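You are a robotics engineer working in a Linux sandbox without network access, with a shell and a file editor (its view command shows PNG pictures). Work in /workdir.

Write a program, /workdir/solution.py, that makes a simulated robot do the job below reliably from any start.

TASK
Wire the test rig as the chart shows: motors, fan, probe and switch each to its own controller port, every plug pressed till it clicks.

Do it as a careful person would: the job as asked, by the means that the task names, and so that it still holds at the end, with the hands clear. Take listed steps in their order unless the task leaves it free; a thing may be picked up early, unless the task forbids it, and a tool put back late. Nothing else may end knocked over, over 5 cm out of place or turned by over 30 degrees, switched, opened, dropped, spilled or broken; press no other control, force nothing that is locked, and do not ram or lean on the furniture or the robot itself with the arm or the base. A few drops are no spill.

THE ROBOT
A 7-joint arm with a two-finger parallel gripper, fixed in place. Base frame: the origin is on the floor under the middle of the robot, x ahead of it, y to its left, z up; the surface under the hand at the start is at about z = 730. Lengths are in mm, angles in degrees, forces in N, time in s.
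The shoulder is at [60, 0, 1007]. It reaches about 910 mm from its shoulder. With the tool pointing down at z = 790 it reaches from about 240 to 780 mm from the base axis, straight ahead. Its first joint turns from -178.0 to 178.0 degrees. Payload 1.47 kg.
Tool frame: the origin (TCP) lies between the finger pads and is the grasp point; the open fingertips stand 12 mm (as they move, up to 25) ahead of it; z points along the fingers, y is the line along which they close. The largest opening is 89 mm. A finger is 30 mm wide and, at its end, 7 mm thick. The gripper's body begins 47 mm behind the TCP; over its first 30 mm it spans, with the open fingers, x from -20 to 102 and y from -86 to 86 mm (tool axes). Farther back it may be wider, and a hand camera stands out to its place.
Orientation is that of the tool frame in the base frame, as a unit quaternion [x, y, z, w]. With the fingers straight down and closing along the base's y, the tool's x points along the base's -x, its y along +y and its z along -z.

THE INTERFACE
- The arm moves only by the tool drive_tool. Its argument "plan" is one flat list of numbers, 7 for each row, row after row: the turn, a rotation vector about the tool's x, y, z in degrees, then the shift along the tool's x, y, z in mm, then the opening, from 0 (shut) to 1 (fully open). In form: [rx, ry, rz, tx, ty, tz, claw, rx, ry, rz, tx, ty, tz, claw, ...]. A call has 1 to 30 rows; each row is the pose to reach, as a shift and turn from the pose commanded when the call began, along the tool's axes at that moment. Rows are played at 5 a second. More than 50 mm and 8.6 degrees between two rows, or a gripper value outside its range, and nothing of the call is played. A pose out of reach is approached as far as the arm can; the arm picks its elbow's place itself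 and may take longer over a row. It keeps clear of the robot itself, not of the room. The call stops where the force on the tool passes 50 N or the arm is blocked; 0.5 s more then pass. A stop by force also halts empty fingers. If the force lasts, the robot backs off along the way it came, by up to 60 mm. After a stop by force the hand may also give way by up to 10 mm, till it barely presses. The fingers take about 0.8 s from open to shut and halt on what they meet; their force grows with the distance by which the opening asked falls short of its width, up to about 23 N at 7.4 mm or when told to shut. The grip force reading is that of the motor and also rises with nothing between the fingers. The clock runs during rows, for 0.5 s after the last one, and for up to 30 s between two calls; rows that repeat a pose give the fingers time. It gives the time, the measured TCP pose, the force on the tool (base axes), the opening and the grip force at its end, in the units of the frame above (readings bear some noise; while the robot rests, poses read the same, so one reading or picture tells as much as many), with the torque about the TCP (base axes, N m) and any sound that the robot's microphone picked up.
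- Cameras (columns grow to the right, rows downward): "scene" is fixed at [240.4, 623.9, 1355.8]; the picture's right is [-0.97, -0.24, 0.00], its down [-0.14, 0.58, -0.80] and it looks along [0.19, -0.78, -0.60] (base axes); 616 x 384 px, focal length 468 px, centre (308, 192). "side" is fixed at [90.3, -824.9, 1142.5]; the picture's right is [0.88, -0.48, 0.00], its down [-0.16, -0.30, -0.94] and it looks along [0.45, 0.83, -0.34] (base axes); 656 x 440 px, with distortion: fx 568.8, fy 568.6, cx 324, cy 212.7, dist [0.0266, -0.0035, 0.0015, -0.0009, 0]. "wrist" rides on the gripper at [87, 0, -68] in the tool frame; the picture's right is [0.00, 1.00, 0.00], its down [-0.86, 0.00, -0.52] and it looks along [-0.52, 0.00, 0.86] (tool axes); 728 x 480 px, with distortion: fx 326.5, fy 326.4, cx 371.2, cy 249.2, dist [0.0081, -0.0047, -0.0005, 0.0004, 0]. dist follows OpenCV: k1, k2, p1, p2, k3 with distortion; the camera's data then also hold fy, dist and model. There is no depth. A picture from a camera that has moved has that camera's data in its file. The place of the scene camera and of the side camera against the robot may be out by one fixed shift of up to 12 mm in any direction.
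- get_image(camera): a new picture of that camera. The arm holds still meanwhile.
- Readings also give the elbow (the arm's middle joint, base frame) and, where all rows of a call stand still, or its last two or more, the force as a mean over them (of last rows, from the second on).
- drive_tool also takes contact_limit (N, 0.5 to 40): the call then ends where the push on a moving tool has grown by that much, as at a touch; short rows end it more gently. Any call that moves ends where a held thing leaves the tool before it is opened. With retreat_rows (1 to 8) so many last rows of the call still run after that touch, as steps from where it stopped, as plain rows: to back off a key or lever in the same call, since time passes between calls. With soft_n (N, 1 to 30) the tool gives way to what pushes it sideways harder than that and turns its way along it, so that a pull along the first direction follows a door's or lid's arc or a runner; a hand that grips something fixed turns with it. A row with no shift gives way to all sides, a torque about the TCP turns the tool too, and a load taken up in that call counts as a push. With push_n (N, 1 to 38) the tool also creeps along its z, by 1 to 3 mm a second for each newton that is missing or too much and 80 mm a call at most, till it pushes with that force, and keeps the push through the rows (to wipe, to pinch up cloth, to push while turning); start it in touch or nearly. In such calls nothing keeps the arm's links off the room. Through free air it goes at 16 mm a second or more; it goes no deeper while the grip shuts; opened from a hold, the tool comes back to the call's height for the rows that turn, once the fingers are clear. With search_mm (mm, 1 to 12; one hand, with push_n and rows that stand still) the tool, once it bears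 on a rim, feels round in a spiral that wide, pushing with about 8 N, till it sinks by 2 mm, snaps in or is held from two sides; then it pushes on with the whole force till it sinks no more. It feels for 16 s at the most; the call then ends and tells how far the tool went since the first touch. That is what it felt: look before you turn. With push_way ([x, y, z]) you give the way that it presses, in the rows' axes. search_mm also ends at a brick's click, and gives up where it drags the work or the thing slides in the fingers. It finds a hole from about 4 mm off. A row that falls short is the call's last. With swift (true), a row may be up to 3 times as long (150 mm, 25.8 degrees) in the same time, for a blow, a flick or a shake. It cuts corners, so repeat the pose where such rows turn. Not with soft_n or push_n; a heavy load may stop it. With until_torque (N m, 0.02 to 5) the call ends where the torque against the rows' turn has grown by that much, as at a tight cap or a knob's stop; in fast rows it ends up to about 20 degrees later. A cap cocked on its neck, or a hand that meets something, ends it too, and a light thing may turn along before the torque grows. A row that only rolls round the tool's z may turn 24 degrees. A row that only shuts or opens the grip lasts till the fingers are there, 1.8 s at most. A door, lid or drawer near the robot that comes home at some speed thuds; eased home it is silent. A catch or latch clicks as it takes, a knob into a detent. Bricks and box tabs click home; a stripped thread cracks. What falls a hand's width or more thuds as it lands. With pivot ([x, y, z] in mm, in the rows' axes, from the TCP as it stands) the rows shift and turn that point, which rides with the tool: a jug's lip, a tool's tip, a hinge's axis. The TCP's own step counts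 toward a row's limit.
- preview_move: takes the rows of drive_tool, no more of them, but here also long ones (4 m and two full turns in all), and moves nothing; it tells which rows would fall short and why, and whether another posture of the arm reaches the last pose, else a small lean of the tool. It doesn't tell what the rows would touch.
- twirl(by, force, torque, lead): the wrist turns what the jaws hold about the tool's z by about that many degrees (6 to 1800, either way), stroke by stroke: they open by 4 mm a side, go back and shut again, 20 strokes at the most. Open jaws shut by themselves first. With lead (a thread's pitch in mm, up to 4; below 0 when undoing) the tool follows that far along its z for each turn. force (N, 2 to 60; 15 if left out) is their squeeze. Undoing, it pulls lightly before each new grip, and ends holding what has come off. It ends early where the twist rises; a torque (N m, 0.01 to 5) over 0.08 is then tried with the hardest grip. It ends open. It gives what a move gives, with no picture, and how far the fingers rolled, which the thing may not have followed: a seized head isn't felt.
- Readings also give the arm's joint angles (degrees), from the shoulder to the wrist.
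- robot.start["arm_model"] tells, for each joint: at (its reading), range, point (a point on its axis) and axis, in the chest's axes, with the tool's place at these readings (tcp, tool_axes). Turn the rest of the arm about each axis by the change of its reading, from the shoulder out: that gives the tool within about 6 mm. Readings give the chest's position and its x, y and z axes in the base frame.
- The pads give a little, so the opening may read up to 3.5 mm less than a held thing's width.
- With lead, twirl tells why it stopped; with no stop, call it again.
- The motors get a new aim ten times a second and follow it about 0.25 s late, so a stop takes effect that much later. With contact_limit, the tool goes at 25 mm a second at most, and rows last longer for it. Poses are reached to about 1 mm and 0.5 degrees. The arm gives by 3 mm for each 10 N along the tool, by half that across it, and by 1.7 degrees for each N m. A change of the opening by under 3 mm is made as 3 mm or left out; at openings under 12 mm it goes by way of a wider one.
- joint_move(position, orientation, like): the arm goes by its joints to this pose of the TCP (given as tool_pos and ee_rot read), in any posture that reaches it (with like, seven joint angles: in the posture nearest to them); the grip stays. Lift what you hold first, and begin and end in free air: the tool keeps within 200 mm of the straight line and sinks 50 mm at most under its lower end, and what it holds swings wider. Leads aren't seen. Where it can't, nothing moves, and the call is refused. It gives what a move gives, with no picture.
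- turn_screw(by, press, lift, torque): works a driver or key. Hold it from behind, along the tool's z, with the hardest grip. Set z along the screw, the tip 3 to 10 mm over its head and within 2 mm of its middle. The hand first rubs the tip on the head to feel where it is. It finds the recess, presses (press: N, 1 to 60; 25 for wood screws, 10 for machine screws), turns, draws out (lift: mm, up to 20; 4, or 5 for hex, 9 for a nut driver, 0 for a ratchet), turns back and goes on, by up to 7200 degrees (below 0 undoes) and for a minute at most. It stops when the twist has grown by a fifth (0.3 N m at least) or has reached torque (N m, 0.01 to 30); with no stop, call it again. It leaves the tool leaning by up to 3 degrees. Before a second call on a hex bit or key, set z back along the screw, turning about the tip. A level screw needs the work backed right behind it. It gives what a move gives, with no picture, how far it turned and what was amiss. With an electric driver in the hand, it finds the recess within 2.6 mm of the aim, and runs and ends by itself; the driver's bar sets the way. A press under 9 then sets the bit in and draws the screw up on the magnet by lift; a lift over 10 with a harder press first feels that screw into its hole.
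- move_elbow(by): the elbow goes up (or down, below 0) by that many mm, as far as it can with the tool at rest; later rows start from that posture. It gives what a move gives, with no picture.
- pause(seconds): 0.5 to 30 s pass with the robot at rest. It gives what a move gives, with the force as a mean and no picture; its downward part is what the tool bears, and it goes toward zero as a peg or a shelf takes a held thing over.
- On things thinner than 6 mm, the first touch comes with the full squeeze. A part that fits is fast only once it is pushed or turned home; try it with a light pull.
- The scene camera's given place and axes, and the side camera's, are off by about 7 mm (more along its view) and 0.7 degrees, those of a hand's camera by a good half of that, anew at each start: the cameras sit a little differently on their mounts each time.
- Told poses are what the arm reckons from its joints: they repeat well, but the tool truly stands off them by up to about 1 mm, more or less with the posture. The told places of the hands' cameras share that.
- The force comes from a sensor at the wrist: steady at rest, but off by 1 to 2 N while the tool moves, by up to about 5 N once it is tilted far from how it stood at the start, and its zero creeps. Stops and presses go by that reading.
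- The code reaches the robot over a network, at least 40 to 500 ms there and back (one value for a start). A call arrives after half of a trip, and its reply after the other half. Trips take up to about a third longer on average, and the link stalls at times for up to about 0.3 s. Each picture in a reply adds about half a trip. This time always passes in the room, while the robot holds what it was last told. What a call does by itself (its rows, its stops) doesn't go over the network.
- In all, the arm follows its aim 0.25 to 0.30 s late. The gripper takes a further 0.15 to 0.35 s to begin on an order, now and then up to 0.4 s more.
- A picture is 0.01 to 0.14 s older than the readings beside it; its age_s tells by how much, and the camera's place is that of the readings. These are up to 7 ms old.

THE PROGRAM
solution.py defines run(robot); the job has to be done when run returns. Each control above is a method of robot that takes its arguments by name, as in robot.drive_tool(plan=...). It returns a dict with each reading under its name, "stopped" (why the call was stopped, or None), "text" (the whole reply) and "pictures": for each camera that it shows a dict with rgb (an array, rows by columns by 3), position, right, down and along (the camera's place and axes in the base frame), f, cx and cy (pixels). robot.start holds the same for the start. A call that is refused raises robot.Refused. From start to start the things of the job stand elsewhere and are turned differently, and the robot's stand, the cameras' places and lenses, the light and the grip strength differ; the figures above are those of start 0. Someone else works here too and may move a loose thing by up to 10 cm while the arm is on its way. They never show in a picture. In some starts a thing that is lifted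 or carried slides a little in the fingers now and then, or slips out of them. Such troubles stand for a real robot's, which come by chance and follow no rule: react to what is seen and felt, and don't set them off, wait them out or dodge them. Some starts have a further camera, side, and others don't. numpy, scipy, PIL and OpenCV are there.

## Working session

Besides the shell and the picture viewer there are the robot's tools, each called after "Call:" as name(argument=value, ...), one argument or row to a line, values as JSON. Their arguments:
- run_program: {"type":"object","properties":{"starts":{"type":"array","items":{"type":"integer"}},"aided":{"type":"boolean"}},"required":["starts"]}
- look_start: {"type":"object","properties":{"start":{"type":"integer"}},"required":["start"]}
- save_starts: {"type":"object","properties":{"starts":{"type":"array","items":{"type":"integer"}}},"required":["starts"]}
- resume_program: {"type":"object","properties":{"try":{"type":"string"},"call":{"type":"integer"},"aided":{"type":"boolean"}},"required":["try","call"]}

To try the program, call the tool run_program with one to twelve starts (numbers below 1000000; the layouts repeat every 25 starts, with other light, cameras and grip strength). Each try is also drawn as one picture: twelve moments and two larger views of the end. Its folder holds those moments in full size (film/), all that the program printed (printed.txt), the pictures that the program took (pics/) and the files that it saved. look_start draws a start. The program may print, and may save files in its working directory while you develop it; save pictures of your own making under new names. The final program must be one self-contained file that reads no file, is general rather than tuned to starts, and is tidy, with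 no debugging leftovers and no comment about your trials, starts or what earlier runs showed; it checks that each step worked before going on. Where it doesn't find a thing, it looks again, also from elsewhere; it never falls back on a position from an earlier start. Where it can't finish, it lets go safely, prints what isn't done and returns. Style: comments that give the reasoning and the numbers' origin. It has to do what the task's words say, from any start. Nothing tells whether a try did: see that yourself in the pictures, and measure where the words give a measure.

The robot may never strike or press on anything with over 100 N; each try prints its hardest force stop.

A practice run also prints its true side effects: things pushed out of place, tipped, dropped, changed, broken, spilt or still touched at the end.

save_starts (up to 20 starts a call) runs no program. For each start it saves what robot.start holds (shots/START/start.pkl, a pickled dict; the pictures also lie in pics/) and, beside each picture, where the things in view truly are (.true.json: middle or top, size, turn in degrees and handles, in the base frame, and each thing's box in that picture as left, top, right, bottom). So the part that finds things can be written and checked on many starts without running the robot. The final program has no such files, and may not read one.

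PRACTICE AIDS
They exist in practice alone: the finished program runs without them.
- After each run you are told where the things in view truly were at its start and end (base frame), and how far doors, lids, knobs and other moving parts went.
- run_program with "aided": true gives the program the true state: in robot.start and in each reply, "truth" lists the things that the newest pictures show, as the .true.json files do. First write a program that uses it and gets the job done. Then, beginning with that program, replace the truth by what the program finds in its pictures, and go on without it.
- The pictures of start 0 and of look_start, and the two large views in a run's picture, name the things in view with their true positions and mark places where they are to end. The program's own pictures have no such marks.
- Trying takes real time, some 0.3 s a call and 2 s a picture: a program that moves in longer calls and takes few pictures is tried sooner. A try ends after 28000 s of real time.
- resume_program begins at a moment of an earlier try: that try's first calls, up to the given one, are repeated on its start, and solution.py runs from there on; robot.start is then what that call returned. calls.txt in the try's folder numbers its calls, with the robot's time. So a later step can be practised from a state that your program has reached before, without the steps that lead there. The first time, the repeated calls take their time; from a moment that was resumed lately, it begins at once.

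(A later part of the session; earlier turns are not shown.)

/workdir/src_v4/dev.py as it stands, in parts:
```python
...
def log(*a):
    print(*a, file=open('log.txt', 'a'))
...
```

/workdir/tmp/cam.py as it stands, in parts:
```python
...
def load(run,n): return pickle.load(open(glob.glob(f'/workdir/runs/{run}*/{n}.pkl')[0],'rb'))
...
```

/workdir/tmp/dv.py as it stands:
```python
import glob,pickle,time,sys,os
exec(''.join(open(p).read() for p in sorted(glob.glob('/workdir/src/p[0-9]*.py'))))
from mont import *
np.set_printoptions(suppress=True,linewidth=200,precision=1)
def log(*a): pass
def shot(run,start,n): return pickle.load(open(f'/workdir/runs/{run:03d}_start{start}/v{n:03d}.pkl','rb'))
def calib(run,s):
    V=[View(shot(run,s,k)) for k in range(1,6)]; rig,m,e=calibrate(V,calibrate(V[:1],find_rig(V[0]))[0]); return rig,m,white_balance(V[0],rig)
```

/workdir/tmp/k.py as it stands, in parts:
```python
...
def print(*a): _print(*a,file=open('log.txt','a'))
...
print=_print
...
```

```bash
cd /workdir && cat src/p4_plug.py
```

```text
# ---------------------------------------------------------------- the plugs

BAND_EDGES = ((-9.5, 1), (-13.5, -1))       # along the plug frame's x, and the way to the white

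# Spots on and around a plug's upper face: x and y in the plug frame. They keep
# near the middle line, since the band of a rolled plug looks slanted.
SPOTS = {
    "front": [(-6, -2), (-6, 2), (-3, -2.5), (-3, 2.5), (0, 0), (3, 0)],
    "band": [(-11.5, -1.5), (-11.5, 1.5)],
    "back": [(-15, -2), (-15, 2)],
    "left": [(-6, 12), (-2, 12), (4, 11)],
    "right": [(-6, -12), (-2, -12), (4, -11)],
    "ahead": [(12, -2), (12, 2)],
    "cable": [(x, y) for x in (-21, -25, -29) for y in (-2, 0, 2)],
    "flanks": [(x, y) for y in (-7, 7) for x in (-25, -29)],
}
SPOT_POINTS = np.array([(x, y, -5.0 * (part in ("cable", "flanks"))) for part in SPOTS for x, y in SPOTS[part]])
PARTS = dict(zip(SPOTS, np.split(np.arange(len(SPOT_POINTS)), np.cumsum([len(spots) for spots in SPOTS.values()]))))


def likeness(samples):
    """How much the lightness at the SPOT_POINTS (first index) looks like a plug, 0 to 1:
    an even white head that stands out all round, a dark band, white, a cable."""
    light = {part: samples[index] for part, index in PARTS.items()}
    front, band = light["front"].min(0), light["band"].max(0)
    cable = light["cable"].reshape(3, 3, -1).min(1).max(0)
    terms = [(front - band) / 0.35,
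             (light["back"].mean(0) - band + 0.08) / 0.22,
             (light["flanks"].reshape(2, 2, -1).mean(1).max(0) - cable) / 0.3,
             (front - light["front"].max(0) + 0.5) / 0.25]
    terms += [(front - light[side].mean(0) + 0.08) / 0.28 for side in ("left", "right", "ahead")]
    terms = np.clip(terms, 0.02, 1)
    return np.sqrt(terms[:4].prod(0) * terms[4:].mean(0) * np.sqrt(terms[4:].min(0)))


class Plug:
    """A plug's colour, shoulder point and axes."""

    def __init__(self, colour, p, axes):
        self.colour, self.p, self.axes, self.score = colour, p, axes, 0.0
        self.yaw = bearing(axes[:, 0])
        self.dip = -np.degrees(np.arcsin(axes[2, 0]))
        self.middle = self.point(-BODY_LENGTH / 2, 0, 0)
        # Past the diagonal of its section, shutting fingers roll it onto its narrow side.
        self.on_side = abs(axes[2, 1]) * BODY_WIDTH > abs(axes[2, 2]) * BODY_HEIGHT
        # Its roll from the face that it then lies on.
        self.tipped = wrap(2 * (bearing(axes[2, :0:-1]) - 90 * self.on_side)) / 2

    def point(self, *local):
        return self.p + self.axes @ vec(*local)

    def moved(self, shift, turned=(0, 0, 0)):
        """Shifted and turned in the base frame."""
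        return Plug(self.colour, self.p + shift, turn(turned) @ self.axes)

    def slid(self, along):
        return self.moved(along * self.axes[:, 0])

    def __repr__(self):  #dev
        roll = (np.degrees(np.arctan2(self.axes[2, 1], self.axes[2, 2])) + 90) % 180 - 90  #dev
        return f"<{self.colour} {self.middle} y{self.yaw:.0f} d{self.dip:.0f} r{roll:.0f} s{self.score:.2f}>"  #dev


def is_among(plug, others):
    return any(np.linalg.norm(plug.middle - other.middle) < 10 for other in others)


def likeness_at(view, tops, axes):
    """Likeness of plugs whose upper faces end at tops, and whether the view shows them."""
    pixels = view.project((SPOT_POINTS @ axes.T)[:, None] + tops)
    seen = view.clear(pixels[np.r_[PARTS["front"], PARTS["band"], PARTS["cable"]]], 1).all(0)
    return likeness(sample(view.light, pixels)), seen


COLOURS = ("black", "red", "blue", "yellow")


def tints(rgb):
    """How red, blue and yellow these colours are, 0 to 1. Each tint begins just beyond the wood's."""
    r, g, b = np.moveaxis(np.log(rgb), -1, 0)
    return np.clip([(r - g - 0.25) / 0.25, (b - r - 0.1) / 0.25, (g - b - 0.4) / 0.3], 0, 1)


def colour_of(views, plug):
    """By the votes of short lines across the band and the cable. Blur pales a colour,
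    so each line counts with its strongest tint; black is dark without any."""
    votes, steps = np.zeros(4), np.linspace(-1, 1, 5)[:, None]
    for view in views:
        toward = unit((view.position - plug.p) @ plug.axes * vec(0, 1, 1))
        face, aside = toward / max(abs(toward[1:]) / vec(BODY_WIDTH, BODY_HEIGHT) * 2), np.cross((1, 0, 0), toward)
        lines = [face + (-5, 0, 0) + 3 * steps * aside]     # the head, for its white
        lines += 2 * [face + y * aside + (steps - 11.5) * (1, 0, 0) for y in (-3, 0, 3)]
        lines += [vec(x, 0, 0) + 3 * steps * aside for x in (-20, -22, -24, -26)]
        rgb = sample(view.rgb, view.project(plug.p + np.array(lines) @ plug.axes.T)) + 5
        rgb = rgb[1:] / np.median(rgb[0], 0)
        tint, dark = tints(rgb).max(2), np.clip((-np.log(rgb.max(2)) - 0.4) / 0.5, 0, 1).max(1)
        votes += np.r_[dark @ (1 - tint.max(0)), tint.sum(1)]
    return COLOURS[votes.argmax()]


def spot_plugs(view, xs, ys, z):
    """Likely plugs on a plan of the level z with 1 mm cells: likeness, top, yaw.
    One that tilts away from the camera looks shorter."""
    (top, seen), (low, _) = (view.plan(view.light, xs, ys, level) for level in (z, z - BODY_HEIGHT / 2))
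    top, low = (cv2.GaussianBlur(plan, (0, 0), 0.5) for plan in (top, low))
    both = np.r_[top.ravel(), low.ravel()]
    seen[:32] = seen[-32:] = seen[:, :32] = seen[:, -32:] = False
    # Only white cells, lighter than the bench and with no colour, are worth the test.
    brightest = view.plan(view.rgb, xs, ys, z)[0].max(2)
    light = cv2.erode(top, np.ones((3, 3))) > np.minimum(cv2.blur(top, (61, 61)), np.median(top[seen]) + 0.3) + 0.08
    cells = np.flatnonzero(seen & light & (top > np.median(top[seen])) & (top > np.log(brightest + 20) - 0.3))
    best, best_yaw = np.zeros(top.size, np.float32), np.zeros(top.size)
    for length, yaw in product((1, 0.75), range(0, 360, 10)):
        x, y, below = np.round(SPOT_POINTS * (length, 1, 1) @ plug_axes(yaw).T).astype(int).T
        steps = x * len(ys) + y + top.size * (below < 0)
        score = likeness(both[steps[:, None] + cells]) * (0.6 + 0.4 * length)
        better = score > best[cells]
        best[cells[better]], best_yaw[cells[better]] = score[better], yaw
    best = cv2.GaussianBlur(best.reshape(top.shape), (0, 0), 0.7)
    peaks = np.argwhere((best > 0.3) & (best == cv2.dilate(best, np.ones((11, 11)))))
    return [(best[i, j], vec(xs[i], ys[j], z), best_yaw[i * len(ys) + j]) for i, j in peaks]


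def plug_edges(plug):
    """Points on the edges of the one or two faces that are turned up, the ways to their
    lighter sides, and their faces' normals. Other faces, in shade, match the wood."""
    body, nose = vec(0, BODY_WIDTH, BODY_HEIGHT) / 2, vec(0, NOSE_WIDTH[plug.colour], 6) / 2
    ahead, up, rows = vec(1, 0, 0), unit(plug.axes[2] * (0, 1, 1) + 1e-6), []
    for face in (vec(0, 0, 1), vec(0, 1, 0), vec(0, 0, -1), vec(0, -1, 0)):
        if up @ face < 0.3:
            continue
        across = np.cross(face, ahead)
        marks = [(x, t, body, way * ahead) for x, way in BAND_EDGES for t in np.linspace(-0.7, 0.7, 6)]
        marks += [(-BODY_LENGTH, t, body, ahead) for t in (-0.7, -0.5, 0.5, 0.7)]
        marks += [(NOSE_LENGTH, t, nose, -ahead) for t in np.linspace(-0.6, 0.6, 4)]
        for side in (-1, 1):
            if side * up @ across < 0.3:
                marks += [(x, side, body, -side * across) for x in np.linspace(-8, -1.5, 6)]
                marks += [(x, side, nose, -side * across) for x in np.linspace(2.5, 5.5, 3)]
        rows += [(x * ahead + (face + t * across) * size, lighter, face) for x, t, size, lighter in marks]
    return np.array(rows).swapaxes(0, 1)


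def fit_plug(views, plug, spread):
    """Fit the plug's edges to the views. spread: how far it may be off ahead, aside and up,
    and in roll, dip and yaw. Its score becomes the share of edge points that are met."""
    level, x = plug_axes(plug.yaw), np.zeros(6)

    def posed(x):
        return plug.moved(level @ x[:3], level @ x[3:])

    for reach, slide in ((2, 2.5), (1.5, 0), (1.2, 0)):
        now = posed(x)
        points, lighter, faces = plug_edges(now)
        found, visible = [], 0
        for view in views:
            toward = view.position - now.p
            facing = faces @ now.axes.T @ unit(toward) > 0.25
            P, across, normals = now.p + points[facing] @ now.axes.T, lighter[facing] @ now.axes.T, faces[facing] @ now.axes.T
            index, uv, normal = view.edges(P, across, normals, reach, int(slide * view.f[0] / np.linalg.norm(toward)))
            found.append((view, points[facing][index], uv, normal))
            visible += view.clear(view.project(P), 4).sum()

        def errors(x):
            at = posed(x)
            return np.concatenate([((view.project(at.p + local @ at.axes.T) - uv) * normal).sum(1)
                                   for view, local, uv, normal in found] + [x / spread])

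        x = robust_fit(errors, x, 0.5, 3)
    fitted = posed(x)
    fitted.score = (abs(errors(x)[:-6]) < 0.7).sum() / max(visible, 20)
    return fitted


def fit_rolled(views, middle, yaw, dip, spread):
    """The best fit over all rolls: a twisted cable leaves a plug lying on any edge."""
    best, colour = None, colour_of(views, Plug(None, middle, plug_axes(yaw, dip)).slid(BODY_LENGTH / 2))
    for roll in (0, 90, 30, -30, 60, -60):
        plug = fit_plug(views, Plug(colour, middle, plug_axes(yaw, dip, roll)).slid(BODY_LENGTH / 2), spread)
        if best is None or plug.score > best.score + 0.03:
            best = plug
        if best.score > 0.9 or (roll == 90 and best.score < 0.45):
            break
    best.colour = colour_of(views, best)
    return best


def place_plug(views, view, top, yaw, rig):
    """The plug that one view shows at top, with its height and dip from the other views;
    None if they do not bear it out. If no other shows it, it lies on what is under it."""
    ray = unit(top - view.position)
    tops = top + np.outer(BENCH_Z + np.arange(8.5, 110, 1.5) - top[2], ray / ray[2])
    afloat = np.minimum(0.03 * abs(tops[:, 2] - BODY_HEIGHT - rig.support(tops)), 0.3)
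    options = []
    for slope in (0, 0.4, -0.4, 0.9, 1.8):
        # All these directions look the same in the first view.
        nose = unit(heading(yaw) + slope * ray)
        axes = plug_axes(bearing(nose), -np.degrees(np.arcsin(nose[2])))
        scores, seen = np.array([likeness_at(other, tops, axes) for other in views]).swapaxes(0, 1)
        merit = gaussian_filter((np.maximum(scores - 0.3, -0.15) * seen).sum(0), 1) - afloat - 0.15 * (slope != 0)
        k = merit.argmax()
        showing = [other for other, ok in zip(views, seen[:, k] * (scores[:, k] > 0.15)) if ok]
        if merit[k] > 0.2 and len(showing) > (slope != 0):
            options.append((merit[k], Plug(None, tops[k] - axes[:, 2] * BODY_HEIGHT / 2, axes), showing))
    if not options:
        return None
    _, guess, showing = max(options, key=lambda option: option[0])
    spread = vec(6, 6, 6, 40, 40, 40) if len(showing) > 1 else vec(6, 6, 1, 30, 4, 40)
    plug = fit_rolled(showing, guess.middle, guess.yaw, guess.dip, spread)
    plug.views = len(showing)  #dev
    # On the rig, much looks like a plug from one side. On the bare bench little else does,
    # and a cable may hide part of it.
    if rig.support(plug.middle) == BENCH_Z and not among_devices(rig, plug.middle):
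        return plug if plug.score > (0.5 if len(showing) > 2 else 0.7) else None
    return plug if len(showing) > 1 and plug.score > 0.7 + 0.1 * among_devices(rig, plug.middle) else None


def among_devices(rig, p):
    x, y, _ = rig.local(p)
    return x > 66 and abs(y) < 175


def find_plugs(views, rig, filled, xs, ys, z, everywhere=True):
    """The loose plugs that show on this part of the plan of the level z."""
    spots = [(*spot, view) for view in views for spot in spot_plugs(view, xs, ys, z)
             if everywhere or not among_devices(rig, spot[1])]
    standing = [Plug(None, rig.world(socket), plug_axes(0, 90)) for socket in filled]
    plugs = []
    for _, top, yaw, view in sorted(spots, key=lambda spot: among_devices(rig, spot[1]) - spot[0])[:12 * len(views) + 30]:
        ray = unit(top - view.position)
        if all(np.linalg.norm(np.cross(ray, plug.p + 5 * UP - top)) > 9 for plug in plugs):
            plug = place_plug(views, view, top, yaw, rig)
            if plug and not is_among(plug, plugs + standing):
                plugs.append(plug)
    return plugs


def refind_plug(view, plug):
    """The plug in one close view, at the height it is known to have; None if it is gone."""
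    xs, ys = (c + np.arange(-65, 65.0) for c in plug.p[:2])
    spots = [spot for spot in spot_plugs(view, xs, ys, plug.p[2] + BODY_HEIGHT / 2)
             if abs(wrap(spot[2] - plug.yaw)) < 45 and np.linalg.norm(spot[1] - plug.p) < 30]
    spots.sort(key=lambda spot: np.linalg.norm(spot[1] - plug.p) / spot[0])
    guesses = [Plug(None, top - BODY_HEIGHT / 2 * UP, plug_axes(yaw, plug.dip)) for _, top, yaw in spots[:3]]
    for guess in guesses + [plug]:
        found = fit_rolled([view], guess.middle, guess.yaw, plug.dip, vec(6, 6, 0.3, 30, 3, 40))
        log("  refind", found, (found.middle - plug.middle) @ plug_axes(plug.yaw))  #dev
        # A cable across it can falsify the colour of a plug that has not moved at all.
        unmoved = np.linalg.norm(found.middle - plug.middle) < 4 and abs(wrap(found.yaw - plug.yaw)) < 15
        if found.score > 0.4 if unmoved else found.colour == plug.colour and found.score > 0.55:
            return Plug(plug.colour, found.p, found.axes)
    return None


def band_place(view, face, nose, side, reach):
    """How far along the nose from face, a point on a held plug's near face, its shoulder
    is; None if no plug shows. In the hand's shade only the band stays distinct."""
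    step = 0.1
    along = np.arange(-BODY_LENGTH - reach, reach, step) + 0.5
    points = face + along[:, None, None] * nose + np.linspace(-3.5, 3.5, 8)[:, None] * side
    profile = np.median(sample(view.light, view.project(points)), 1)
    body = along[:int((BODY_LENGTH - 2) / step)] + reach
    pattern = gaussian_filter(1.0 - ((body > BAND_EDGES[1][0]) & (body < BAND_EDGES[0][0])), 0.5 / step)
    windows = np.lib.stride_tricks.sliding_window_view(profile, len(body))
    windows = windows - windows.mean(1, keepdims=True)
    # Correlation; the added grain keeps a blank stretch from matching.
    match = windows @ unit(pattern - pattern.mean()) / np.sqrt((windows ** 2 + 0.03 ** 2).sum(1))
    log("   band", round(match.argmax() * step - reach, 1), round(match.max(), 2))  #dev
    return match.argmax() * step - reach if match.max() > 0.7 else None


# ---------------------------------------------------------------- the cables

def bench_maps(views, rig):
    """Plans of the bench: for each colour, how much a cell looks like such a cable; and
    each cell's distance from anything that is not bare, seen wood."""
    cables, odd, count = 0, 0, 0
    for view in views:
        plan, seen = view.plan(view.rgb, *rig.plan_axes(), BENCH_Z + 2)
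        # Coloured cables are bright in one channel at least; black ones in none.
        ridge = cv2.morphologyEx(np.log(plan.max(2) + 20), cv2.MORPH_BLACKHAT, np.ones((9, 9)))
        light = cv2.GaussianBlur(np.log(plan.min(2) + 20), (0, 0), 1)
        marked = abs(light - cv2.blur(light, (21, 21))) > 0.2
        wood = cv2.blur(plan[..., 0] - 1.15 * plan[..., 2], (5, 5)) > 0
        cables = cables + seen * np.vstack([[np.minimum(ridge / 0.5, 1)], tints(plan + 10)])
        odd, count = odd + seen * (marked | ~wood), count + seen
    bare = (count > 0) & (odd < 0.5 * count)
    return (dict(zip(COLOURS, np.where(count > 0, cables / np.maximum(count, 1), 0.6))),
            cv2.distanceTransform(bare.astype(np.uint8), cv2.DIST_L2, 3))


def on_plan(plan, rig, points):
    xs, ys = rig.plan_axes()
    return map_coordinates(plan, [points[..., 0] - xs[0], points[..., 1] - ys[0]], order=1)


def trace(plug, others, cables, rig):
    """The plug at the other end of a lead that lies flat, and the track to it; None twice if there
    is none. A beam of gently bending tracks follows the cable for the lead's length."""
    step, bends = 4.0, vec(-18, -9, -3, 0, 3, 9, 18)
    tracks, way, score = plug.point(-22, 0, 0)[None, None, :2], vec(plug.yaw + 180), vec(0)
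    best = (0.62, None, None)       # least mean likeness along a true track
    for k in range(1, int((LEAD_LENGTH + 15) / step)):
        way = (way[:, None] + bends).ravel()
        at = np.repeat(tracks[:, -1], len(bends), 0) + step * np.c_[np.cos(np.radians(way)), np.sin(np.radians(way))]
        score = (score[:, None] - (bends / 35) ** 2).ravel() + on_plan(cables[plug.colour], rig, at)
        order = np.argsort(-score)
        cells = np.round(at[order] / 2) @ (1e6, 1e3) + np.round(way[order] % 360 / 12)
        kept = order[np.sort(np.unique(cells, return_index=True)[1])[:500]]
        at, way, score = at[kept], way[kept], score[kept]
        tracks = np.hstack([tracks[kept // len(bends)], at[:, None]])
        for other in others if k * step > LEAD_LENGTH - 50 else []:
            arrived = (np.linalg.norm(at - other.point(-24, 0, 0)[:2], axis=1) < 5) & (abs(wrap(way - other.yaw)) < 45)
            if other is not plug and arrived.any() and score[arrived.argmax()] / k > best[0]:
                best = (score[arrived.argmax()] / k, other, tracks[arrived.argmax()])
    log("   trace", plug, best[:2])  #dev
    return best[1:]


def lying_over(track, colour, cables, rig):
    """The colours of the cables that lie across a lead: there it shows theirs for some millimetres."""
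    points = np.linspace(track[:-1], track[1:], 4, endpoint=False).reshape(-1, 2)
    shown = np.array([on_plan(cables[other], rig, points) for other in COLOURS])
    shown[0] -= 0.3 * (colour != "black")       # where two colours blur into one another, they look dark
    votes = np.bincount(shown.argmax(0), shown.max(0) - shown[COLOURS.index(colour)], len(COLOURS))
    log("   over", colour, votes)  #dev
    return [other for other, vote in zip(COLOURS, votes) if vote > 1.2]


def twin_of(plug, others):
    """A lead that is folded in two has its plugs side by side, about 45 mm apart."""
    return next((other for other in others if other is not plug and other.colour == plug.colour
                 and np.linalg.norm(other.p - plug.p) < 65 and abs(wrap(other.yaw - plug.yaw)) < 20), None)
```

```bash
cd /workdir && cat src/p5_room.py; cat src/dev.py build.py res.py x.py
```

```text
# ---------------------------------------------------------------- room for the hand

def block(xs, ys, zs, spacing=12):
    """Points through a box, at most so far apart."""
    spans = [np.linspace(a, b, int(np.ceil((b - a) / spacing)) + 1) for a, b in (xs, ys, zs)]
    return np.stack(np.meshgrid(*spans), -1).reshape(-1, 3)


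# The hand without its fingers, measured in the room cameras' pictures.
HAND = np.vstack([
    block((-20, 20), (-65, 65), (-93, -47)),        # linkage and body
    block((-59, -36), (-18, 18), (-135, -93)),      # box under the hand
    block((78, 113), (-14, 14), (-90, -64)),        # camera
    block((-42, 42), (-42, 42), (-260, -136))])     # wrist
TIPS = 25.0     # the nearly shut fingers end so far ahead of the TCP
FINGER = block((-15, 15), (0, 7), (-47, TIPS))
GRASP_OPENING = 30.0        # leaves 8 mm beside a plug
NARROW_OPENING = 24.0       # leaves 3 mm beside its diagonal


def obstacles(rig, standing=(), lying=()):
    """Boxes in the rig's frame: x from, x to, y from, y to, top. standing are the
    sockets that hold a plug, lying are loose plugs."""
    boxes = [(-50, 180, -172, 172, PLATE_TOP), (-33, 19, -100, 100, CONTROLLER_TOP), (104, 180, -162, 162, 32),
             (-20, 6, -118, 118, 19),                                    # the controller's ears
             (-400, 400, 345, 900, 45), (-400, 400, -900, -470, 45)]     # other people's things
    boxes += [(104, 165, sy - 21, sy + 21, 54) for _, _, (_, sy, sz) in WIRING.values() if sz > 54]     # motors
    boxes += [(sx - 5, sx + 5, sy - 7, sy + 7, sz + 22) for sx, sy, sz in standing]
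    return boxes + [(x - 8, x + 8, y - 8, y + 8, z + 5) for x, y, z in (rig.local(plug.point(-5, 0, 0)) for plug in lying)]


def height_over(rig, points, boxes, margin=3):
    """How high the points are over what is under them or within the margin beside them."""
    x, y, z = np.moveaxis(rig.local(points), -1, 0)
    floor = np.zeros(x.shape)
    for x0, x1, y0, y1, top in boxes:
        floor = np.maximum(floor, top * ((x > x0 - margin) & (x < x1 + margin) & (y > y0 - margin) & (y < y1 + margin)))
    return z - floor


def clearance(rig, p, R, boxes, opening=GRASP_OPENING, margin=3):
    """Least gap between the hand and the things under it, or the chart."""
    finger = FINGER + vec(0, opening / 2, 0)
    points = p + np.vstack([HAND, finger, finger * vec(1, -1, 1)]) @ R.T
    x, y, z = rig.local(points).T
    # The chart leans back from a foot 200 mm behind the ports; askew, its ends come nearer.
    chart = 200 - 0.2 * np.minimum(abs(y), 280) + 0.35 * z - x
    return min(height_over(rig, points, boxes, margin).min(), np.where((abs(y) < 290) & (z < 330), chart, np.inf).min())


def headroom(rig, p, R):
    """Margin for quick moves: 50 mm from anything solid. The leads arch up to 220 mm
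    over the rig, but they yield, so that counts less."""
    x, y, z = rig.local(p + np.vstack([HAND[::3], FINGER]) @ R.T).T
    return min((z - 220 * ((x > -50) & (abs(y) < 200))).min() / 3, clearance(rig, p, R, obstacles(rig)) - 50)


def view_pose(target, distance, yaw, lean):
    """Tool pose that shows the target in the middle of the part of the picture which
    the fingers leave free. With lean 19 the camera is right above it."""
    R = hand_axes(plug_axes(yaw), lean)
    return target - R @ (CAMERA + distance * vec(-np.sin(np.radians(19)), 0, np.cos(np.radians(19)))), R


# A plug lies flat but goes in nose down, so one grip has to serve both. The hand
# leans 62 degrees when it picks, which lets the box under it clear the rig's plate,
# and then stands 28 degrees from upright, which keeps the camera off the rig.
LEAN = 62.0
HEEL = vec(-15, 0, TIPS)    # the finger's corner that is lowest at the pick
HEEL_GAP = 0.6              # between that corner and the bench as the fingers shut
GRIP_AXES = hand_axes(np.eye(3), LEAN).T        # a held plug's nose, side and top in the tool's frame


def is_port(socket):
    return socket[0] == 0


def heel_range(socket):
    """How far behind a plug's shoulder the heels may be: least, best, most. The fingers'
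    other corner is 14 mm further ahead and must stay off the controller, whose rims stand
    2 mm high; the devices' sockets stand free. The body ends 16 mm behind the shoulder."""
    return (12.6, 13.5, 14.6) if is_port(socket) else (9.3, 11.5, 14.0)


class Grip:
    """How a plug sits in the fingers: the heels are so far behind its shoulder, and by gap
    over the face that it lay on."""

    def __init__(self, behind, on_side, gap=HEEL_GAP):
        self.behind, self.on_side, self.gap = behind, on_side, gap
        self.width, self.height = (BODY_HEIGHT, BODY_WIDTH) if on_side else (BODY_WIDTH, BODY_HEIGHT)
        self.shoulder = HEEL + GRIP_AXES @ vec(behind, 0, self.height / 2 - gap)

    def measured(self, view, reach):
        """The grip that the view shows, within reach mm of this one; None if no plug shows."""
        p, R = view.picture["tcp"], view.picture["tool"]
        nose, side, top = (R @ GRIP_AXES).T
        shift = band_place(view, p + R @ self.shoulder + top * self.height / 2, nose, side, reach)
        return None if shift is None else Grip(self.behind + shift, self.on_side, self.gap)

    def facings(self):
        """Where the camera may be from the socket, in degrees from the rig's x: the mouths
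        are long in y, and toward the chart there is no room."""
        return (90, -90) if self.on_side else (180,)

    def seat_pose(self, rig, socket, facing):
        R = plug_axes(rig.yaw + facing, 90) @ GRIP_AXES.T
        return rig.world(socket) - R @ self.shoulder, R


def pick_pose(rig, plug, behind, roll=0.0):
    """The fingers' heels just off the ground, so far behind the plug's shoulder."""
    R = hand_axes(plug_axes(plug.yaw, 0, roll), LEAN)
    heel = plug.p - behind * heading(plug.yaw)
    raised = HEEL_GAP + (NARROW_OPENING / 2 + 7) * abs(np.sin(np.radians(roll)))
    return vec(heel[0], heel[1], rig.support(plug.middle) + raised) - R @ HEEL, R


def lift_of(rig, plug):
    """How far its cable holds the part that the fingers take off the ground."""
    return plug.point(-12, 0, 0)[2] - rig.support(plug.middle) - (BODY_WIDTH if plug.on_side else BODY_HEIGHT) / 2


def from_above(tips, yaw, dip=0.0):
    """Tool pose with the fingertips at tips and the camera toward yaw. The wrist, 290 mm
    behind them, keeps 305 mm from the base's axis, so near the robot the hand leans outward."""
    lean = np.degrees(np.arcsin(np.clip((305 - np.hypot(*tips[:2])) / 290, 0, 0.35)))
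    R = turn(lean * heading(bearing(tips) + 90)) @ hand_axes(plug_axes(yaw, dip), 0)
    return tips - TIPS * R[:, 2], R


class Pinch:
    """A grip from above, so far along a plug from its middle: on its body where there
    is room beside that, else on its nose or on the cable behind it."""

    def __init__(self, p, R, opening, along):
        self.p, self.R, self.opening, self.along = p, R, opening, along

    def flipped(self):
        return Pinch(self.p, self.R @ turn([0, 0, 180]), self.opening, self.along)


def pinches(rig, plug, boxes, scatter):
    """The pinches that fit around a plug, best first. scatter stirs up their order."""
    stations = np.arange(-50, 15.0, 2)
    on_cable, on_body = np.maximum(0, -14 - stations), abs(stations) <= BODY_LENGTH / 2
    across = (BODY_WIDTH * abs(plug.axes[2, 2]) + BODY_HEIGHT * abs(plug.axes[2, 1])) / 2
    # Behind its thick end the cable may bend away or sag, down to the ground.
    half = np.select([on_body, stations > 0], [max(across, 5), 6], 2.5 + 0.22 * on_cable)
    line = plug.middle + np.outer(stations, plug.axes[:, 0])
    line[:, 2] = np.maximum(line[:, 2] - 0.3 * on_cable, rig.support(line) + 1.75)
    along, aside = np.mgrid[-36:19:3, -6:7:2].reshape(2, -1)
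    by_body = abs(along) <= 15
    noise, options = np.random.default_rng(int(100 * scatter)), []
    for tilt, skew, opening in product({0, np.clip(plug.dip, -20, 40) * (abs(plug.dip) > 8)}, (0, -20, 20), (30, 24, 18, 13)):
        R = from_above(plug.middle, plug.yaw + skew, tilt)[1]
        if np.hypot(*(plug.middle - 290 * R[:, 2])[:2]) < 280:
            continue
        tips = plug.middle + np.outer(along, plug.axes[:, 0]) + np.outer(aside, R[:, 1])
        # On the body the tips stay 4 mm off the ground, so that other cables pass under them.
        tips[:, 2] = np.where(by_body, np.maximum(tips[:, 2] - 6, rig.support(plug.middle) + 3.8), tips[:, 2] - 14)
        swept = tips[:, None] + block((-15, 15), (-opening / 2 - 7, opening / 2 + 7), (0, 0), 6) @ R.T
        tight, roomy = (np.minimum(height_over(rig, swept, boxes, margin).min(1), 0) for margin in (1.5, 4))
        tips[:, 2] -= tight
        x, y, z = np.moveaxis((line - tips[:, None]) @ R, -1, 0)
        gap = np.where(abs(x) < 17, opening / 2 - abs(y) - half, np.inf).min(1)
        # How deep the best held 6 mm of the lead lie between the pads.
        bite = np.sort(np.where(abs(x) < 14, 3 * on_body - z, -np.inf), 1)[:, -3]
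        merit = (np.minimum(bite, 4) + np.minimum(gap, 5) + 3 * by_body + 2 * (roomy > tight - 1)
                 - 0.06 * abs(along) - 0.05 * abs(skew) - 0.08 * abs(tilt - plug.dip) - 0.1 * abs(aside))
        merit += scatter * noise.normal(size=len(merit))
        options += [(merit[k], Pinch(tips[k] - TIPS * R[:, 2], R, opening, along[k]))
                    for k in np.flatnonzero((bite > 1.2) & (gap > 1))]
    return [pinch for _, pinch in sorted(options, key=lambda option: -option[0])]


def carry_poses(pick, seat, top):
    """From over the pick to over the seat at the height top: nose down, then about. The
    plug draws near before it rises far, since its lead may be fast at the other end."""
    start, yaw = pick[0] + 45 * UP, bearing(pick[1][:, 2])
    about = wrap(bearing(seat[1][:, 0]) - yaw)
    turns = max(2, int(np.ceil(abs(about) / 50)))
    steps = [(0, 0, 0, 0), (0.08, 0.2, 30, 0), (0.17, 0.35, 60, 0), (0.28, 0.5, 90, 0)]
    steps += [(0.28 + 0.72 * k / turns, min(1, 0.5 + k / turns), 90, about * k / turns) for k in range(1, turns + 1)]
    return [(vec(*(start + (seat[0] - start) * along)[:2], start[2] + (top - start[2]) * up),
             hand_axes(plug_axes(yaw + turned, dip), LEAN)) for along, up, dip, turned in steps]


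import pickle, time
np.set_printoptions(suppress=True, linewidth=220, precision=1)
_SHOTS = [0]
def log(*a):
    print(*a, file=open('log.txt', 'a'))
def keep(shot, reply):
    _SHOTS[0] += 1
    shot['n'] = _SHOTS[0]
    pickle.dump({**shot, 'truth': reply.get('truth')}, open('v%03d.pkl' % _SHOTS[0], 'wb'))
    log('PIC', _SHOTS[0])
import sys,re,glob
# usage: build.py final | build.py [extra.py ...]
parts=sorted(glob.glob('/workdir/src/p[0-9]*.py'))
src=[open(p).read() for p in parts]
if sys.argv[1:]==['final']:
    s=''.join(l for l in ''.join(src).splitlines(True) if not l.rstrip().endswith('#dev'))
else:
    s=src[0]+open('/workdir/src/dev.py').read()+''.join(src[1:])+''.join('\n\n'+open(f).read() for f in sys.argv[1:])
open('/workdir/solution.py','w').write(s)
compile(s,'solution.py','exec');print(len(s.splitlines()),'lines')

MODEL = {'at': [-103.58, -41.63, 60.68, 116.08, 35.4, 87.94, 127.94], 'range': [[-175.0, 175.0], [-116.0, 118.0], [-175.0, 175.0], [-3.0, 181.0], [-175.0, 175.0], [-95.0, 178.0], [-175.0, 175.0]], 'point': [[60.0, 0.0, 0.0], [60.0, 0.0, 0.0], [105.7, 189.2, 219.0], [145.7, 159.8, 236.1], [393.3, -84.0, 286.7], [393.3, -84.0, 286.7], [440.0, -143.9, 189.7]], 'axis': [[0.0, 0.0, 1.0], [0.972, -0.2348, 0.0], [0.156, 0.6458, 0.7474], [0.629, 0.5185, -0.5793], [0.6155, -0.7873, -0.0364], [0.7878, 0.6159, -0.0004], [-0.0007, 0.0001, -1.0]], 'slides': [False, False, False, False, False, False, False], 'tcp': [439.9, -143.8, 39.9], 'tool_axes': [[-1.0, -0.0014, 0.0007], [-0.0014, 1.0, 0.0001], [-0.0007, 0.0001, -1.0]]}
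def resumed(robot, rig, mount, gain, filled=()):
    robot.start.setdefault("arm_model", MODEL)
    job = Job(robot); job.rig, job.mount, job.gain, job.filled = Rig(*rig), vec(*mount), vec(*gain), list(filled)
    return job
CAL = "[(498.619), (34.961), (730.0), (0.023)] [(4.284), (-1.727), (5.653), (-0.1), (-0.022), (-0.007)] [(0.975), (0.995), (1.032)]".replace("] [", "],[")
def trial(job, plug, lean, roll, high, behind=13.5, dest=None):
    arm = job.arm
    plug = job.inspect(plug)
    pick = pick_pose(job.rig, plug, behind)
    chain = job.kinematics.postures([(pick[0] + 110 * UP, pick[1]), pick], arm.q, key=1)[0]
    plug = job.approach(plug, chain[0], lambda f: pick_pose(job.rig, f, behind), 18)
    p, R = pick_pose(job.rig, plug, behind)
    arm.move(p + 6 * UP, R, step=5); arm.move(p - 4 * UP, R, step=1.5, contact_limit=3); ground = arm.p[2]
    arm.shift((HEEL_GAP + high) * UP)
    if lean or roll:
        heel = p + R @ HEEL
        arm.grip(NARROW_OPENING)
        R2 = hand_axes(plug_axes(plug.yaw, lean, roll), LEAN)
        arm.move(heel + (19 * abs(np.sin(np.radians(roll))) + (0 if roll else high) - 0.7) * UP - R2 @ HEEL, R2, step=3, hold=1)
    arm.grip(0); print("shut", arm.opening, round(arm.p[2] - ground, 1))
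    if lean or roll:
        arm.move(p + 10 * UP, R, step=3, hold=1)
    v = job.view(); print("pic", v.picture["n"], arm.opening)
    free = arm.force[2]; out = []
    for _ in range(14):
        if arm.p[2] < ground + HEEL_GAP or arm.force[2] - free > 34: break
        arm.move(vec(*p[:2], arm.p[2] - 1.8), R, hold=1); out.append("%.1f/%.0f/%.1f" % (arm.p[2] - ground, arm.force[2] - free, arm.opening))
    print(*out)
    arm.shift((0.2 * (arm.force[2] - free) + 1) * UP, hold=1)
    v = job.view(); g = Grip(behind, False).measured(v, 12); print("pic", v.picture["n"], arm.opening, "z", round(arm.p[2] - ground, 1), g and g.behind)
    return plug, g
def run(robot):
    job = resumed(robot, *eval(CAL)); arm = job.arm
    job.overview(); print(job.plugs)
    blue = min(job.loose("blue"), key=lambda p: p.p[1])
    plug, g = trial(job, blue, 0, 0, 5.0)
    arm.grip(24); arm.shift(110 * UP)
    other = max(job.loose("blue"), key=lambda p: p.p[1])
    for lean, roll, high in ((16, 0, 3), (0, 22, 0), (0, 0, 3)):
        other, g = trial(job, other, lean, roll, high)
        arm.grip(24); arm.shift(110 * UP)
```

```bash
cd /workdir && ls; ls runs 2>/dev/null | tail -30; cat ev.py; cat tmp/t25.py; cat tmp/pl.py; cat tmp/t53.py
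```

```text
build.py
ctx.sh
e1.py
e10.py
e11.py
e2.py
e3.py
e4.py
e5.py
e6.py
e7.py
e8.py
e9.py
ed.py
ev.py
kin.py
lg.sh
lib0.py
pics
pr.py
raw.py
res.py
runs
shots
solution.py
src
src_v1
src_v2
src_v3
src_v4
start0
tmp
x.py
017_start8
018_start3
019_start4
020_start11
021_start13
021_start14
021_start15
021_start16
021_start17
021_start18
021_start19
021_start20
021_start21
021_start22
021_start23
021_start24
022_start0
023_start26
023_start27
023_start28
023_start29
023_start30
023_start31
023_start32
023_start33
023_start34
023_start35
023_start36
023_start37
024_start36
import sys,re
run,s=sys.argv[1:3]; lo,hi=(map(int,sys.argv[3:5]) if len(sys.argv)>3 else (0,9999))
t=pic=0; out=[]; filled=0
for l in open(f'runs/{int(run):03d}_start{s}/log.txt'):
    l=l.rstrip()
    m=re.match(r'   t(\d+) ',l)
    if m:
        t=int(m[1])
        if "pop" in l and lo<=t<=hi: out.append((t,pic,'POP'))
        if "force" in l and lo<=t<=hi and re.search(r'passed|over 50|50 N',l): out.append((t,pic,'FORCE STOP'))
        continue
    if l.startswith('PIC '): pic=int(l[4:]); continue
    if not lo<=t<=hi: continue
    l=re.sub(r'<(\w\w\w)\w* \[.*?\] (.*?) s[\d.]+>',r'\1 \2',l)
    l=re.sub(r'(\d)\.\d*',r'\1',l) if l.startswith(('LAY','PICK','DRAW')) else l
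    l=re.sub(r' +',' ',l).replace('[ ','[').replace(' ]',']').replace('d-0','d0').replace('r-0','r0').replace(' d0','').replace(' r0','').replace(' along 0 op 30','')
    if l.startswith('SEEN'):
        _,k,seen,n=(l.split(' ')+[''])[:4]
        if len(seen)+int(n or 0)==12: continue
    if l.startswith('SEATED'): l='OK'
    if l.startswith('WIRE'):
        pass
        l=l.split()[1].upper()
    elif l.startswith(' pinched'):
        w=float(l.split()[-1])
        if 13.3<w<14.7: continue
        l='w%.1f'%w
    elif not re.match(r' *(LAY|ROLL|REGRIP|BUG|PICK|OK|TROUBLE|DRAW|HOOKED|WIPE|SEEN|insertion False)',l): continue
    l=re.sub(r' \((\d+), -?\d+, \d+\)',lambda m:' port' if m[1]=='0' else ' dev',l)
    l=l[:100].replace('TROUBLE','!!').replace(' plug','').replace('the ','')
    if out and out[-1][2].startswith(l) and l!='OK': out[-1]=(*out[-1][:2],out[-1][2]+'+'); continue
    out.append((t,pic,l))
print(' | '.join(l if l=='OK' or l.isupper() and l!='POP' else f'{t} p{p} {l}' for t,p,l in out))
from dv import *
from fake import Fake
from multiprocessing import Pool
def calib6(run,s):
    V=[View(shot(run,s,k)) for k in range(1,7)]; rig,m,e=calibrate(V,calibrate(V[:1],find_rig(V[0]))[0]); return rig,m,white_balance(V[0],rig)
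def _c(a):
    r,m,g=calib6(*a); return np.r_[r.origin,r.yaw],m,g
def cal(run,s):
    f=f'/workdir/tmp/cal_{run}_{s}.pkl'
    if not os.path.exists(f): pickle.dump(_c((run,s)),open(f,'wb'))
    r,m,g=pickle.load(open(f,'rb')); return Rig(*r),m,g
def overviews(run,s):
    L=open(f'/workdir/runs/{run:03d}_start{s}/log.txt').read().splitlines(); out=[];last=0;filled=[];first=0
    for l in L:
        if l.startswith('PIC '): last=int(l.split()[1])
        if l.startswith('SEATED'): filled=filled+[eval(l[7:l.index(')')+1])]
        if l.startswith('SEEN'): out.append((last,filled,l[5:]))
    return out
def job_for(run,s,last,n=5):
    filled=[o[1] for o in overviews(run,s) if o[0]==last][0]
    j=Job(Fake(s%25)); j.rig,j.mount,j.gain=cal(run,s); j.filled=list(filled)
    V=[View(shot(run,s,k),j.mount,j.gain) for k in range(last-n+1,last+1)]
    xs,ys=j.rig.plan_axes()
    j.plugs=find_plugs(V,j.rig,filled,xs[:-110],ys,740,False); j.cables,j.room=bench_maps(V,j.rig); j.arm.q=NEUTRAL.copy(); j.V=V; return j
if __name__=='__main__':
    for s,last,colour,name in ((14,52,'yellow','end switch'),(14,205,'red','cooling fan')):
        j=job_for(21,s,last); print(j.rig.origin)
        _,anchor,socket=WIRING[name]
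        plug=j.loose(colour)[0]; print(plug,j.rig.local(plug.middle))
        op=j.pinches(plug,0); print(len(op))
        j.spots=[]
        sp=list(j.free_spots(plug,socket,anchor)); print('spots',len(sp),[(j.rig.local(p.middle)[:2].round(),round(p.yaw)) for p in sp[:8]])
        g=Grip(heel_range(socket)[1],False); seat=g.seat_pose(j.rig,socket,180)
        print('clear',clearance(j.rig,*seat,obstacles(j.rig,j.filled),g.width), j.kinematics.postures([seat],NEUTRAL))
# plan mosaics: pl.py RUN s:last[:n] ...
from cases import *
run=int(sys.argv[1])
def one(a):
    s,last,n=(list(map(int,a.split(':')))+[5])[:3]; rig,m,g=cal(run,s); xs,ys=rig.plan_axes()
    V=[View(shot(run,s,q),m,g) for q in range(last-n+1,last+1)]
    best=np.zeros((len(xs),len(ys),3),np.float32); W=np.zeros((len(xs),len(ys)))-1
    for v in V:
        pl,seen=v.plan(v.rgb,xs,ys,734); w=seen*1e5/(1+np.hypot(*(np.meshgrid(xs-v.position[0],ys-v.position[1],indexing='ij'))))-(~seen)
        best[w>W]=pl[w>W]; W=np.maximum(W,w)
    im=np.ascontiguousarray(best.clip(0,255).astype(np.uint8)[40:540,120:880][::-1,::-1]); cv2.putText(im,a,(5,20),0,.7,(255,0,255),2); return im
if __name__=='__main__':
    for s in {int(a.split(':')[0]) for a in sys.argv[2:]}: cal(run,s)
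    with Pool(2) as P: mont(P.map(one,sys.argv[2:]),'a.png',cols=2)
from cases import *
for s in range(1,25):
    if not os.path.exists(f'first_{s}.pkl'): continue
    r,P,C,room,im=pickle.load(open(f'first_{s}.pkl','rb')); j=Job(Fake(s)); j.rig=Rig(*r); j.plugs=[Plug(*p) for p in P]; j.cables={k:v.astype(np.float32) for k,v in C.items()}; out=[]; due=list(ORDER)
    for k in range(4):
        n=j.topmost(due[0],due); out.append(WIRING[n][0]); due.remove(n)
    print(s,*out)
```

```bash
cd /workdir && cat > tmp/st.py <<'E'
import re,sys,glob,collections
rows=[]
for d in sorted(glob.glob('/workdir/runs/%03d_start*'%int(sys.argv[1]))):
    s=d.split('start')[1]; cur=None
    for l in open(d+'/log.txt'):
        m=re.search(r'INSPECT <(\w+) .*? y(-?\d+) d(-?\d+) r(-?\d+) s',l)
        if m: cur=[s,m[1][:3],int(m[3]),int(m[4]),[]]; rows.append(cur); continue
        if cur:
            m=re.match(r' *(LAY|PICK|ROLL|SEATED|TROUBLE|DRAW)(.*)',l)
            if m: cur[4].append(m[1][0] if m[1]!='TROUBLE' else '!'+' '.join(m[2].split()[-3:]))
def tip(r): return (r+45)%90-45 if abs(r)<54 and abs(r)<45 else (r if abs(r)<54 else r-90*(1 if r>0 else -1))
C=collections.defaultdict(collections.Counter)
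for s,c,d,r,ev in rows:
    k=('d<-9' if d<=-9 else 'd-9..-5' if d<=-5 else 'flat' if d<7 else 'd7..16' if d<17 else 'd17..35' if d<36 else 'd>35', 'side' if abs(r)>54 else 'r<14' if abs(r)<=14 else 'r14..54')
    C[k][''.join(ev[:3])]+=1
for k in sorted(C): print(k,sum(C[k].values()),dict(C[k]))
print([(s,c,d,r) for s,c,d,r,e in rows if d<=-9])
E
python tmp/st.py 23; grep -n "get_image" -m1 runs/023_start26/calls.txt; python - <<'E'
import pickle
d=pickle.load(open('/workdir/runs/023_start26/v010.pkl','rb')); print(d.keys())
E
```

```text
('d-9..-5', 'r14..54') 2 {'PR!the red plug': 1, 'L': 1}
('d-9..-5', 'r<14') 7 {'L': 2, 'PS': 4, 'L!the red plug': 1}
('d-9..-5', 'side') 6 {'PS': 1, 'L': 4, 'D': 1}
('d17..35', 'r14..54') 14 {'L': 13, 'L!show from near!was not seen': 1}
('d17..35', 'r<14') 48 {'L': 40, 'P!in this grip!show from near': 1, 'P!in this grip': 1, 'P!not go in': 4, 'PS': 1, 'P!not go in!show from near': 1}
('d17..35', 'side') 16 {'L': 15, 'L!show from near!was not seen': 1}
('d7..16', 'r14..54') 7 {'PRR': 1, 'L': 4, "PR!black plug's sides": 1, 'PS': 1}
('d7..16', 'r<14') 11 {'L': 8, 'PS': 2, 'PS!was not seen': 1}
('d7..16', 'side') 7 {'L!lead has snagged': 1, 'P!not go in': 1, "PR!black plug's sides": 1, 'PS': 2, 'L': 2}
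('d<-9', 'r14..54') 8 {'L': 7, 'PRR': 1}
('d<-9', 'r<14') 22 {'L': 19, 'L!show from near': 1, 'L!lead has snagged': 1, 'L!was not seen': 1}
('d<-9', 'side') 7 {'L': 6, 'L!show from near!show from near': 1}
('d>35', 'r14..54') 2 {'L': 1, 'L!lead has snagged': 1}
('flat', 'r14..54') 18 {'L': 11, 'PRS': 3, "PR!black plug's sides": 2, 'PR!the black plug': 2}
('flat', 'r<14') 166 {'PS': 96, "P!blue plug's sides": 1, 'L': 49, 'P!not go in': 5, 'P!in this grip': 3, 'P!the yellow plug': 3, 'P!on its way': 1, 'D': 2, 'PS!was not seen': 1, 'L!the black plug': 1, 'P!the red plug': 2, 'P!the blue plug': 1, 'PRS': 1}
('flat', 'side') 14 {'PS': 5, 'PS!was not seen': 1, 'L': 6, 'L!show from near': 1, 'P!in this grip': 1}
[('27', 'bla', -35, 70), ('27', 'bla', -32, 31), ('27', 'bla', -23, 8), ('27', 'bla', -18, 1), ('27', 'bla', -12, 2), ('27', 'bla', -10, 1), ('31', 'red', -23, -28), ('31', 'bla', -12, -20), ('31', 'bla', -12, -17), ('31', 'bla', -10, -15), ('33', 'bla', -9, 54), ('33', 'bla', -19, 88), ('33', 'bla', -17, 2), ('33', 'bla', -15, 1), ('33', 'bla', -14, 1), ('33', 'bla', -16, 2), ('33', 'bla', -16, -2), ('33', 'bla', -16, 0), ('33', 'bla', -17, -2), ('33', 'bla', -16, 0), ('33', 'bla', -16, 1), ('33', 'bla', -16, 2), ('33', 'bla', -17, 7), ('33', 'bla', -18, 7), ('33', 'bla', -19, 7), ('33', 'bla', -18, 6), ('33', 'bla', -17, -1), ('33', 'bla', -17, -1), ('33', 'bla', -18, -2), ('33', 'bla', -24, -2), ('37', 'red', -15, -65), ('37', 'red', -18, 22), ('37', 'bla', -10, -89), ('37', 'bla', -16, -87), ('37', 'bla', -21, 88), ('37', 'bla', -14, 53), ('37', 'bla', -13, 70)]
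3:3 6.5 s get_image
dict_keys(['position', 'right', 'down', 'along', 'f', 'cx', 'cy', 'fy', 'dist', 'model', 'age_s', 'rgb', 'tcp', 'tool', 'opening', 'n', 'truth'])
```

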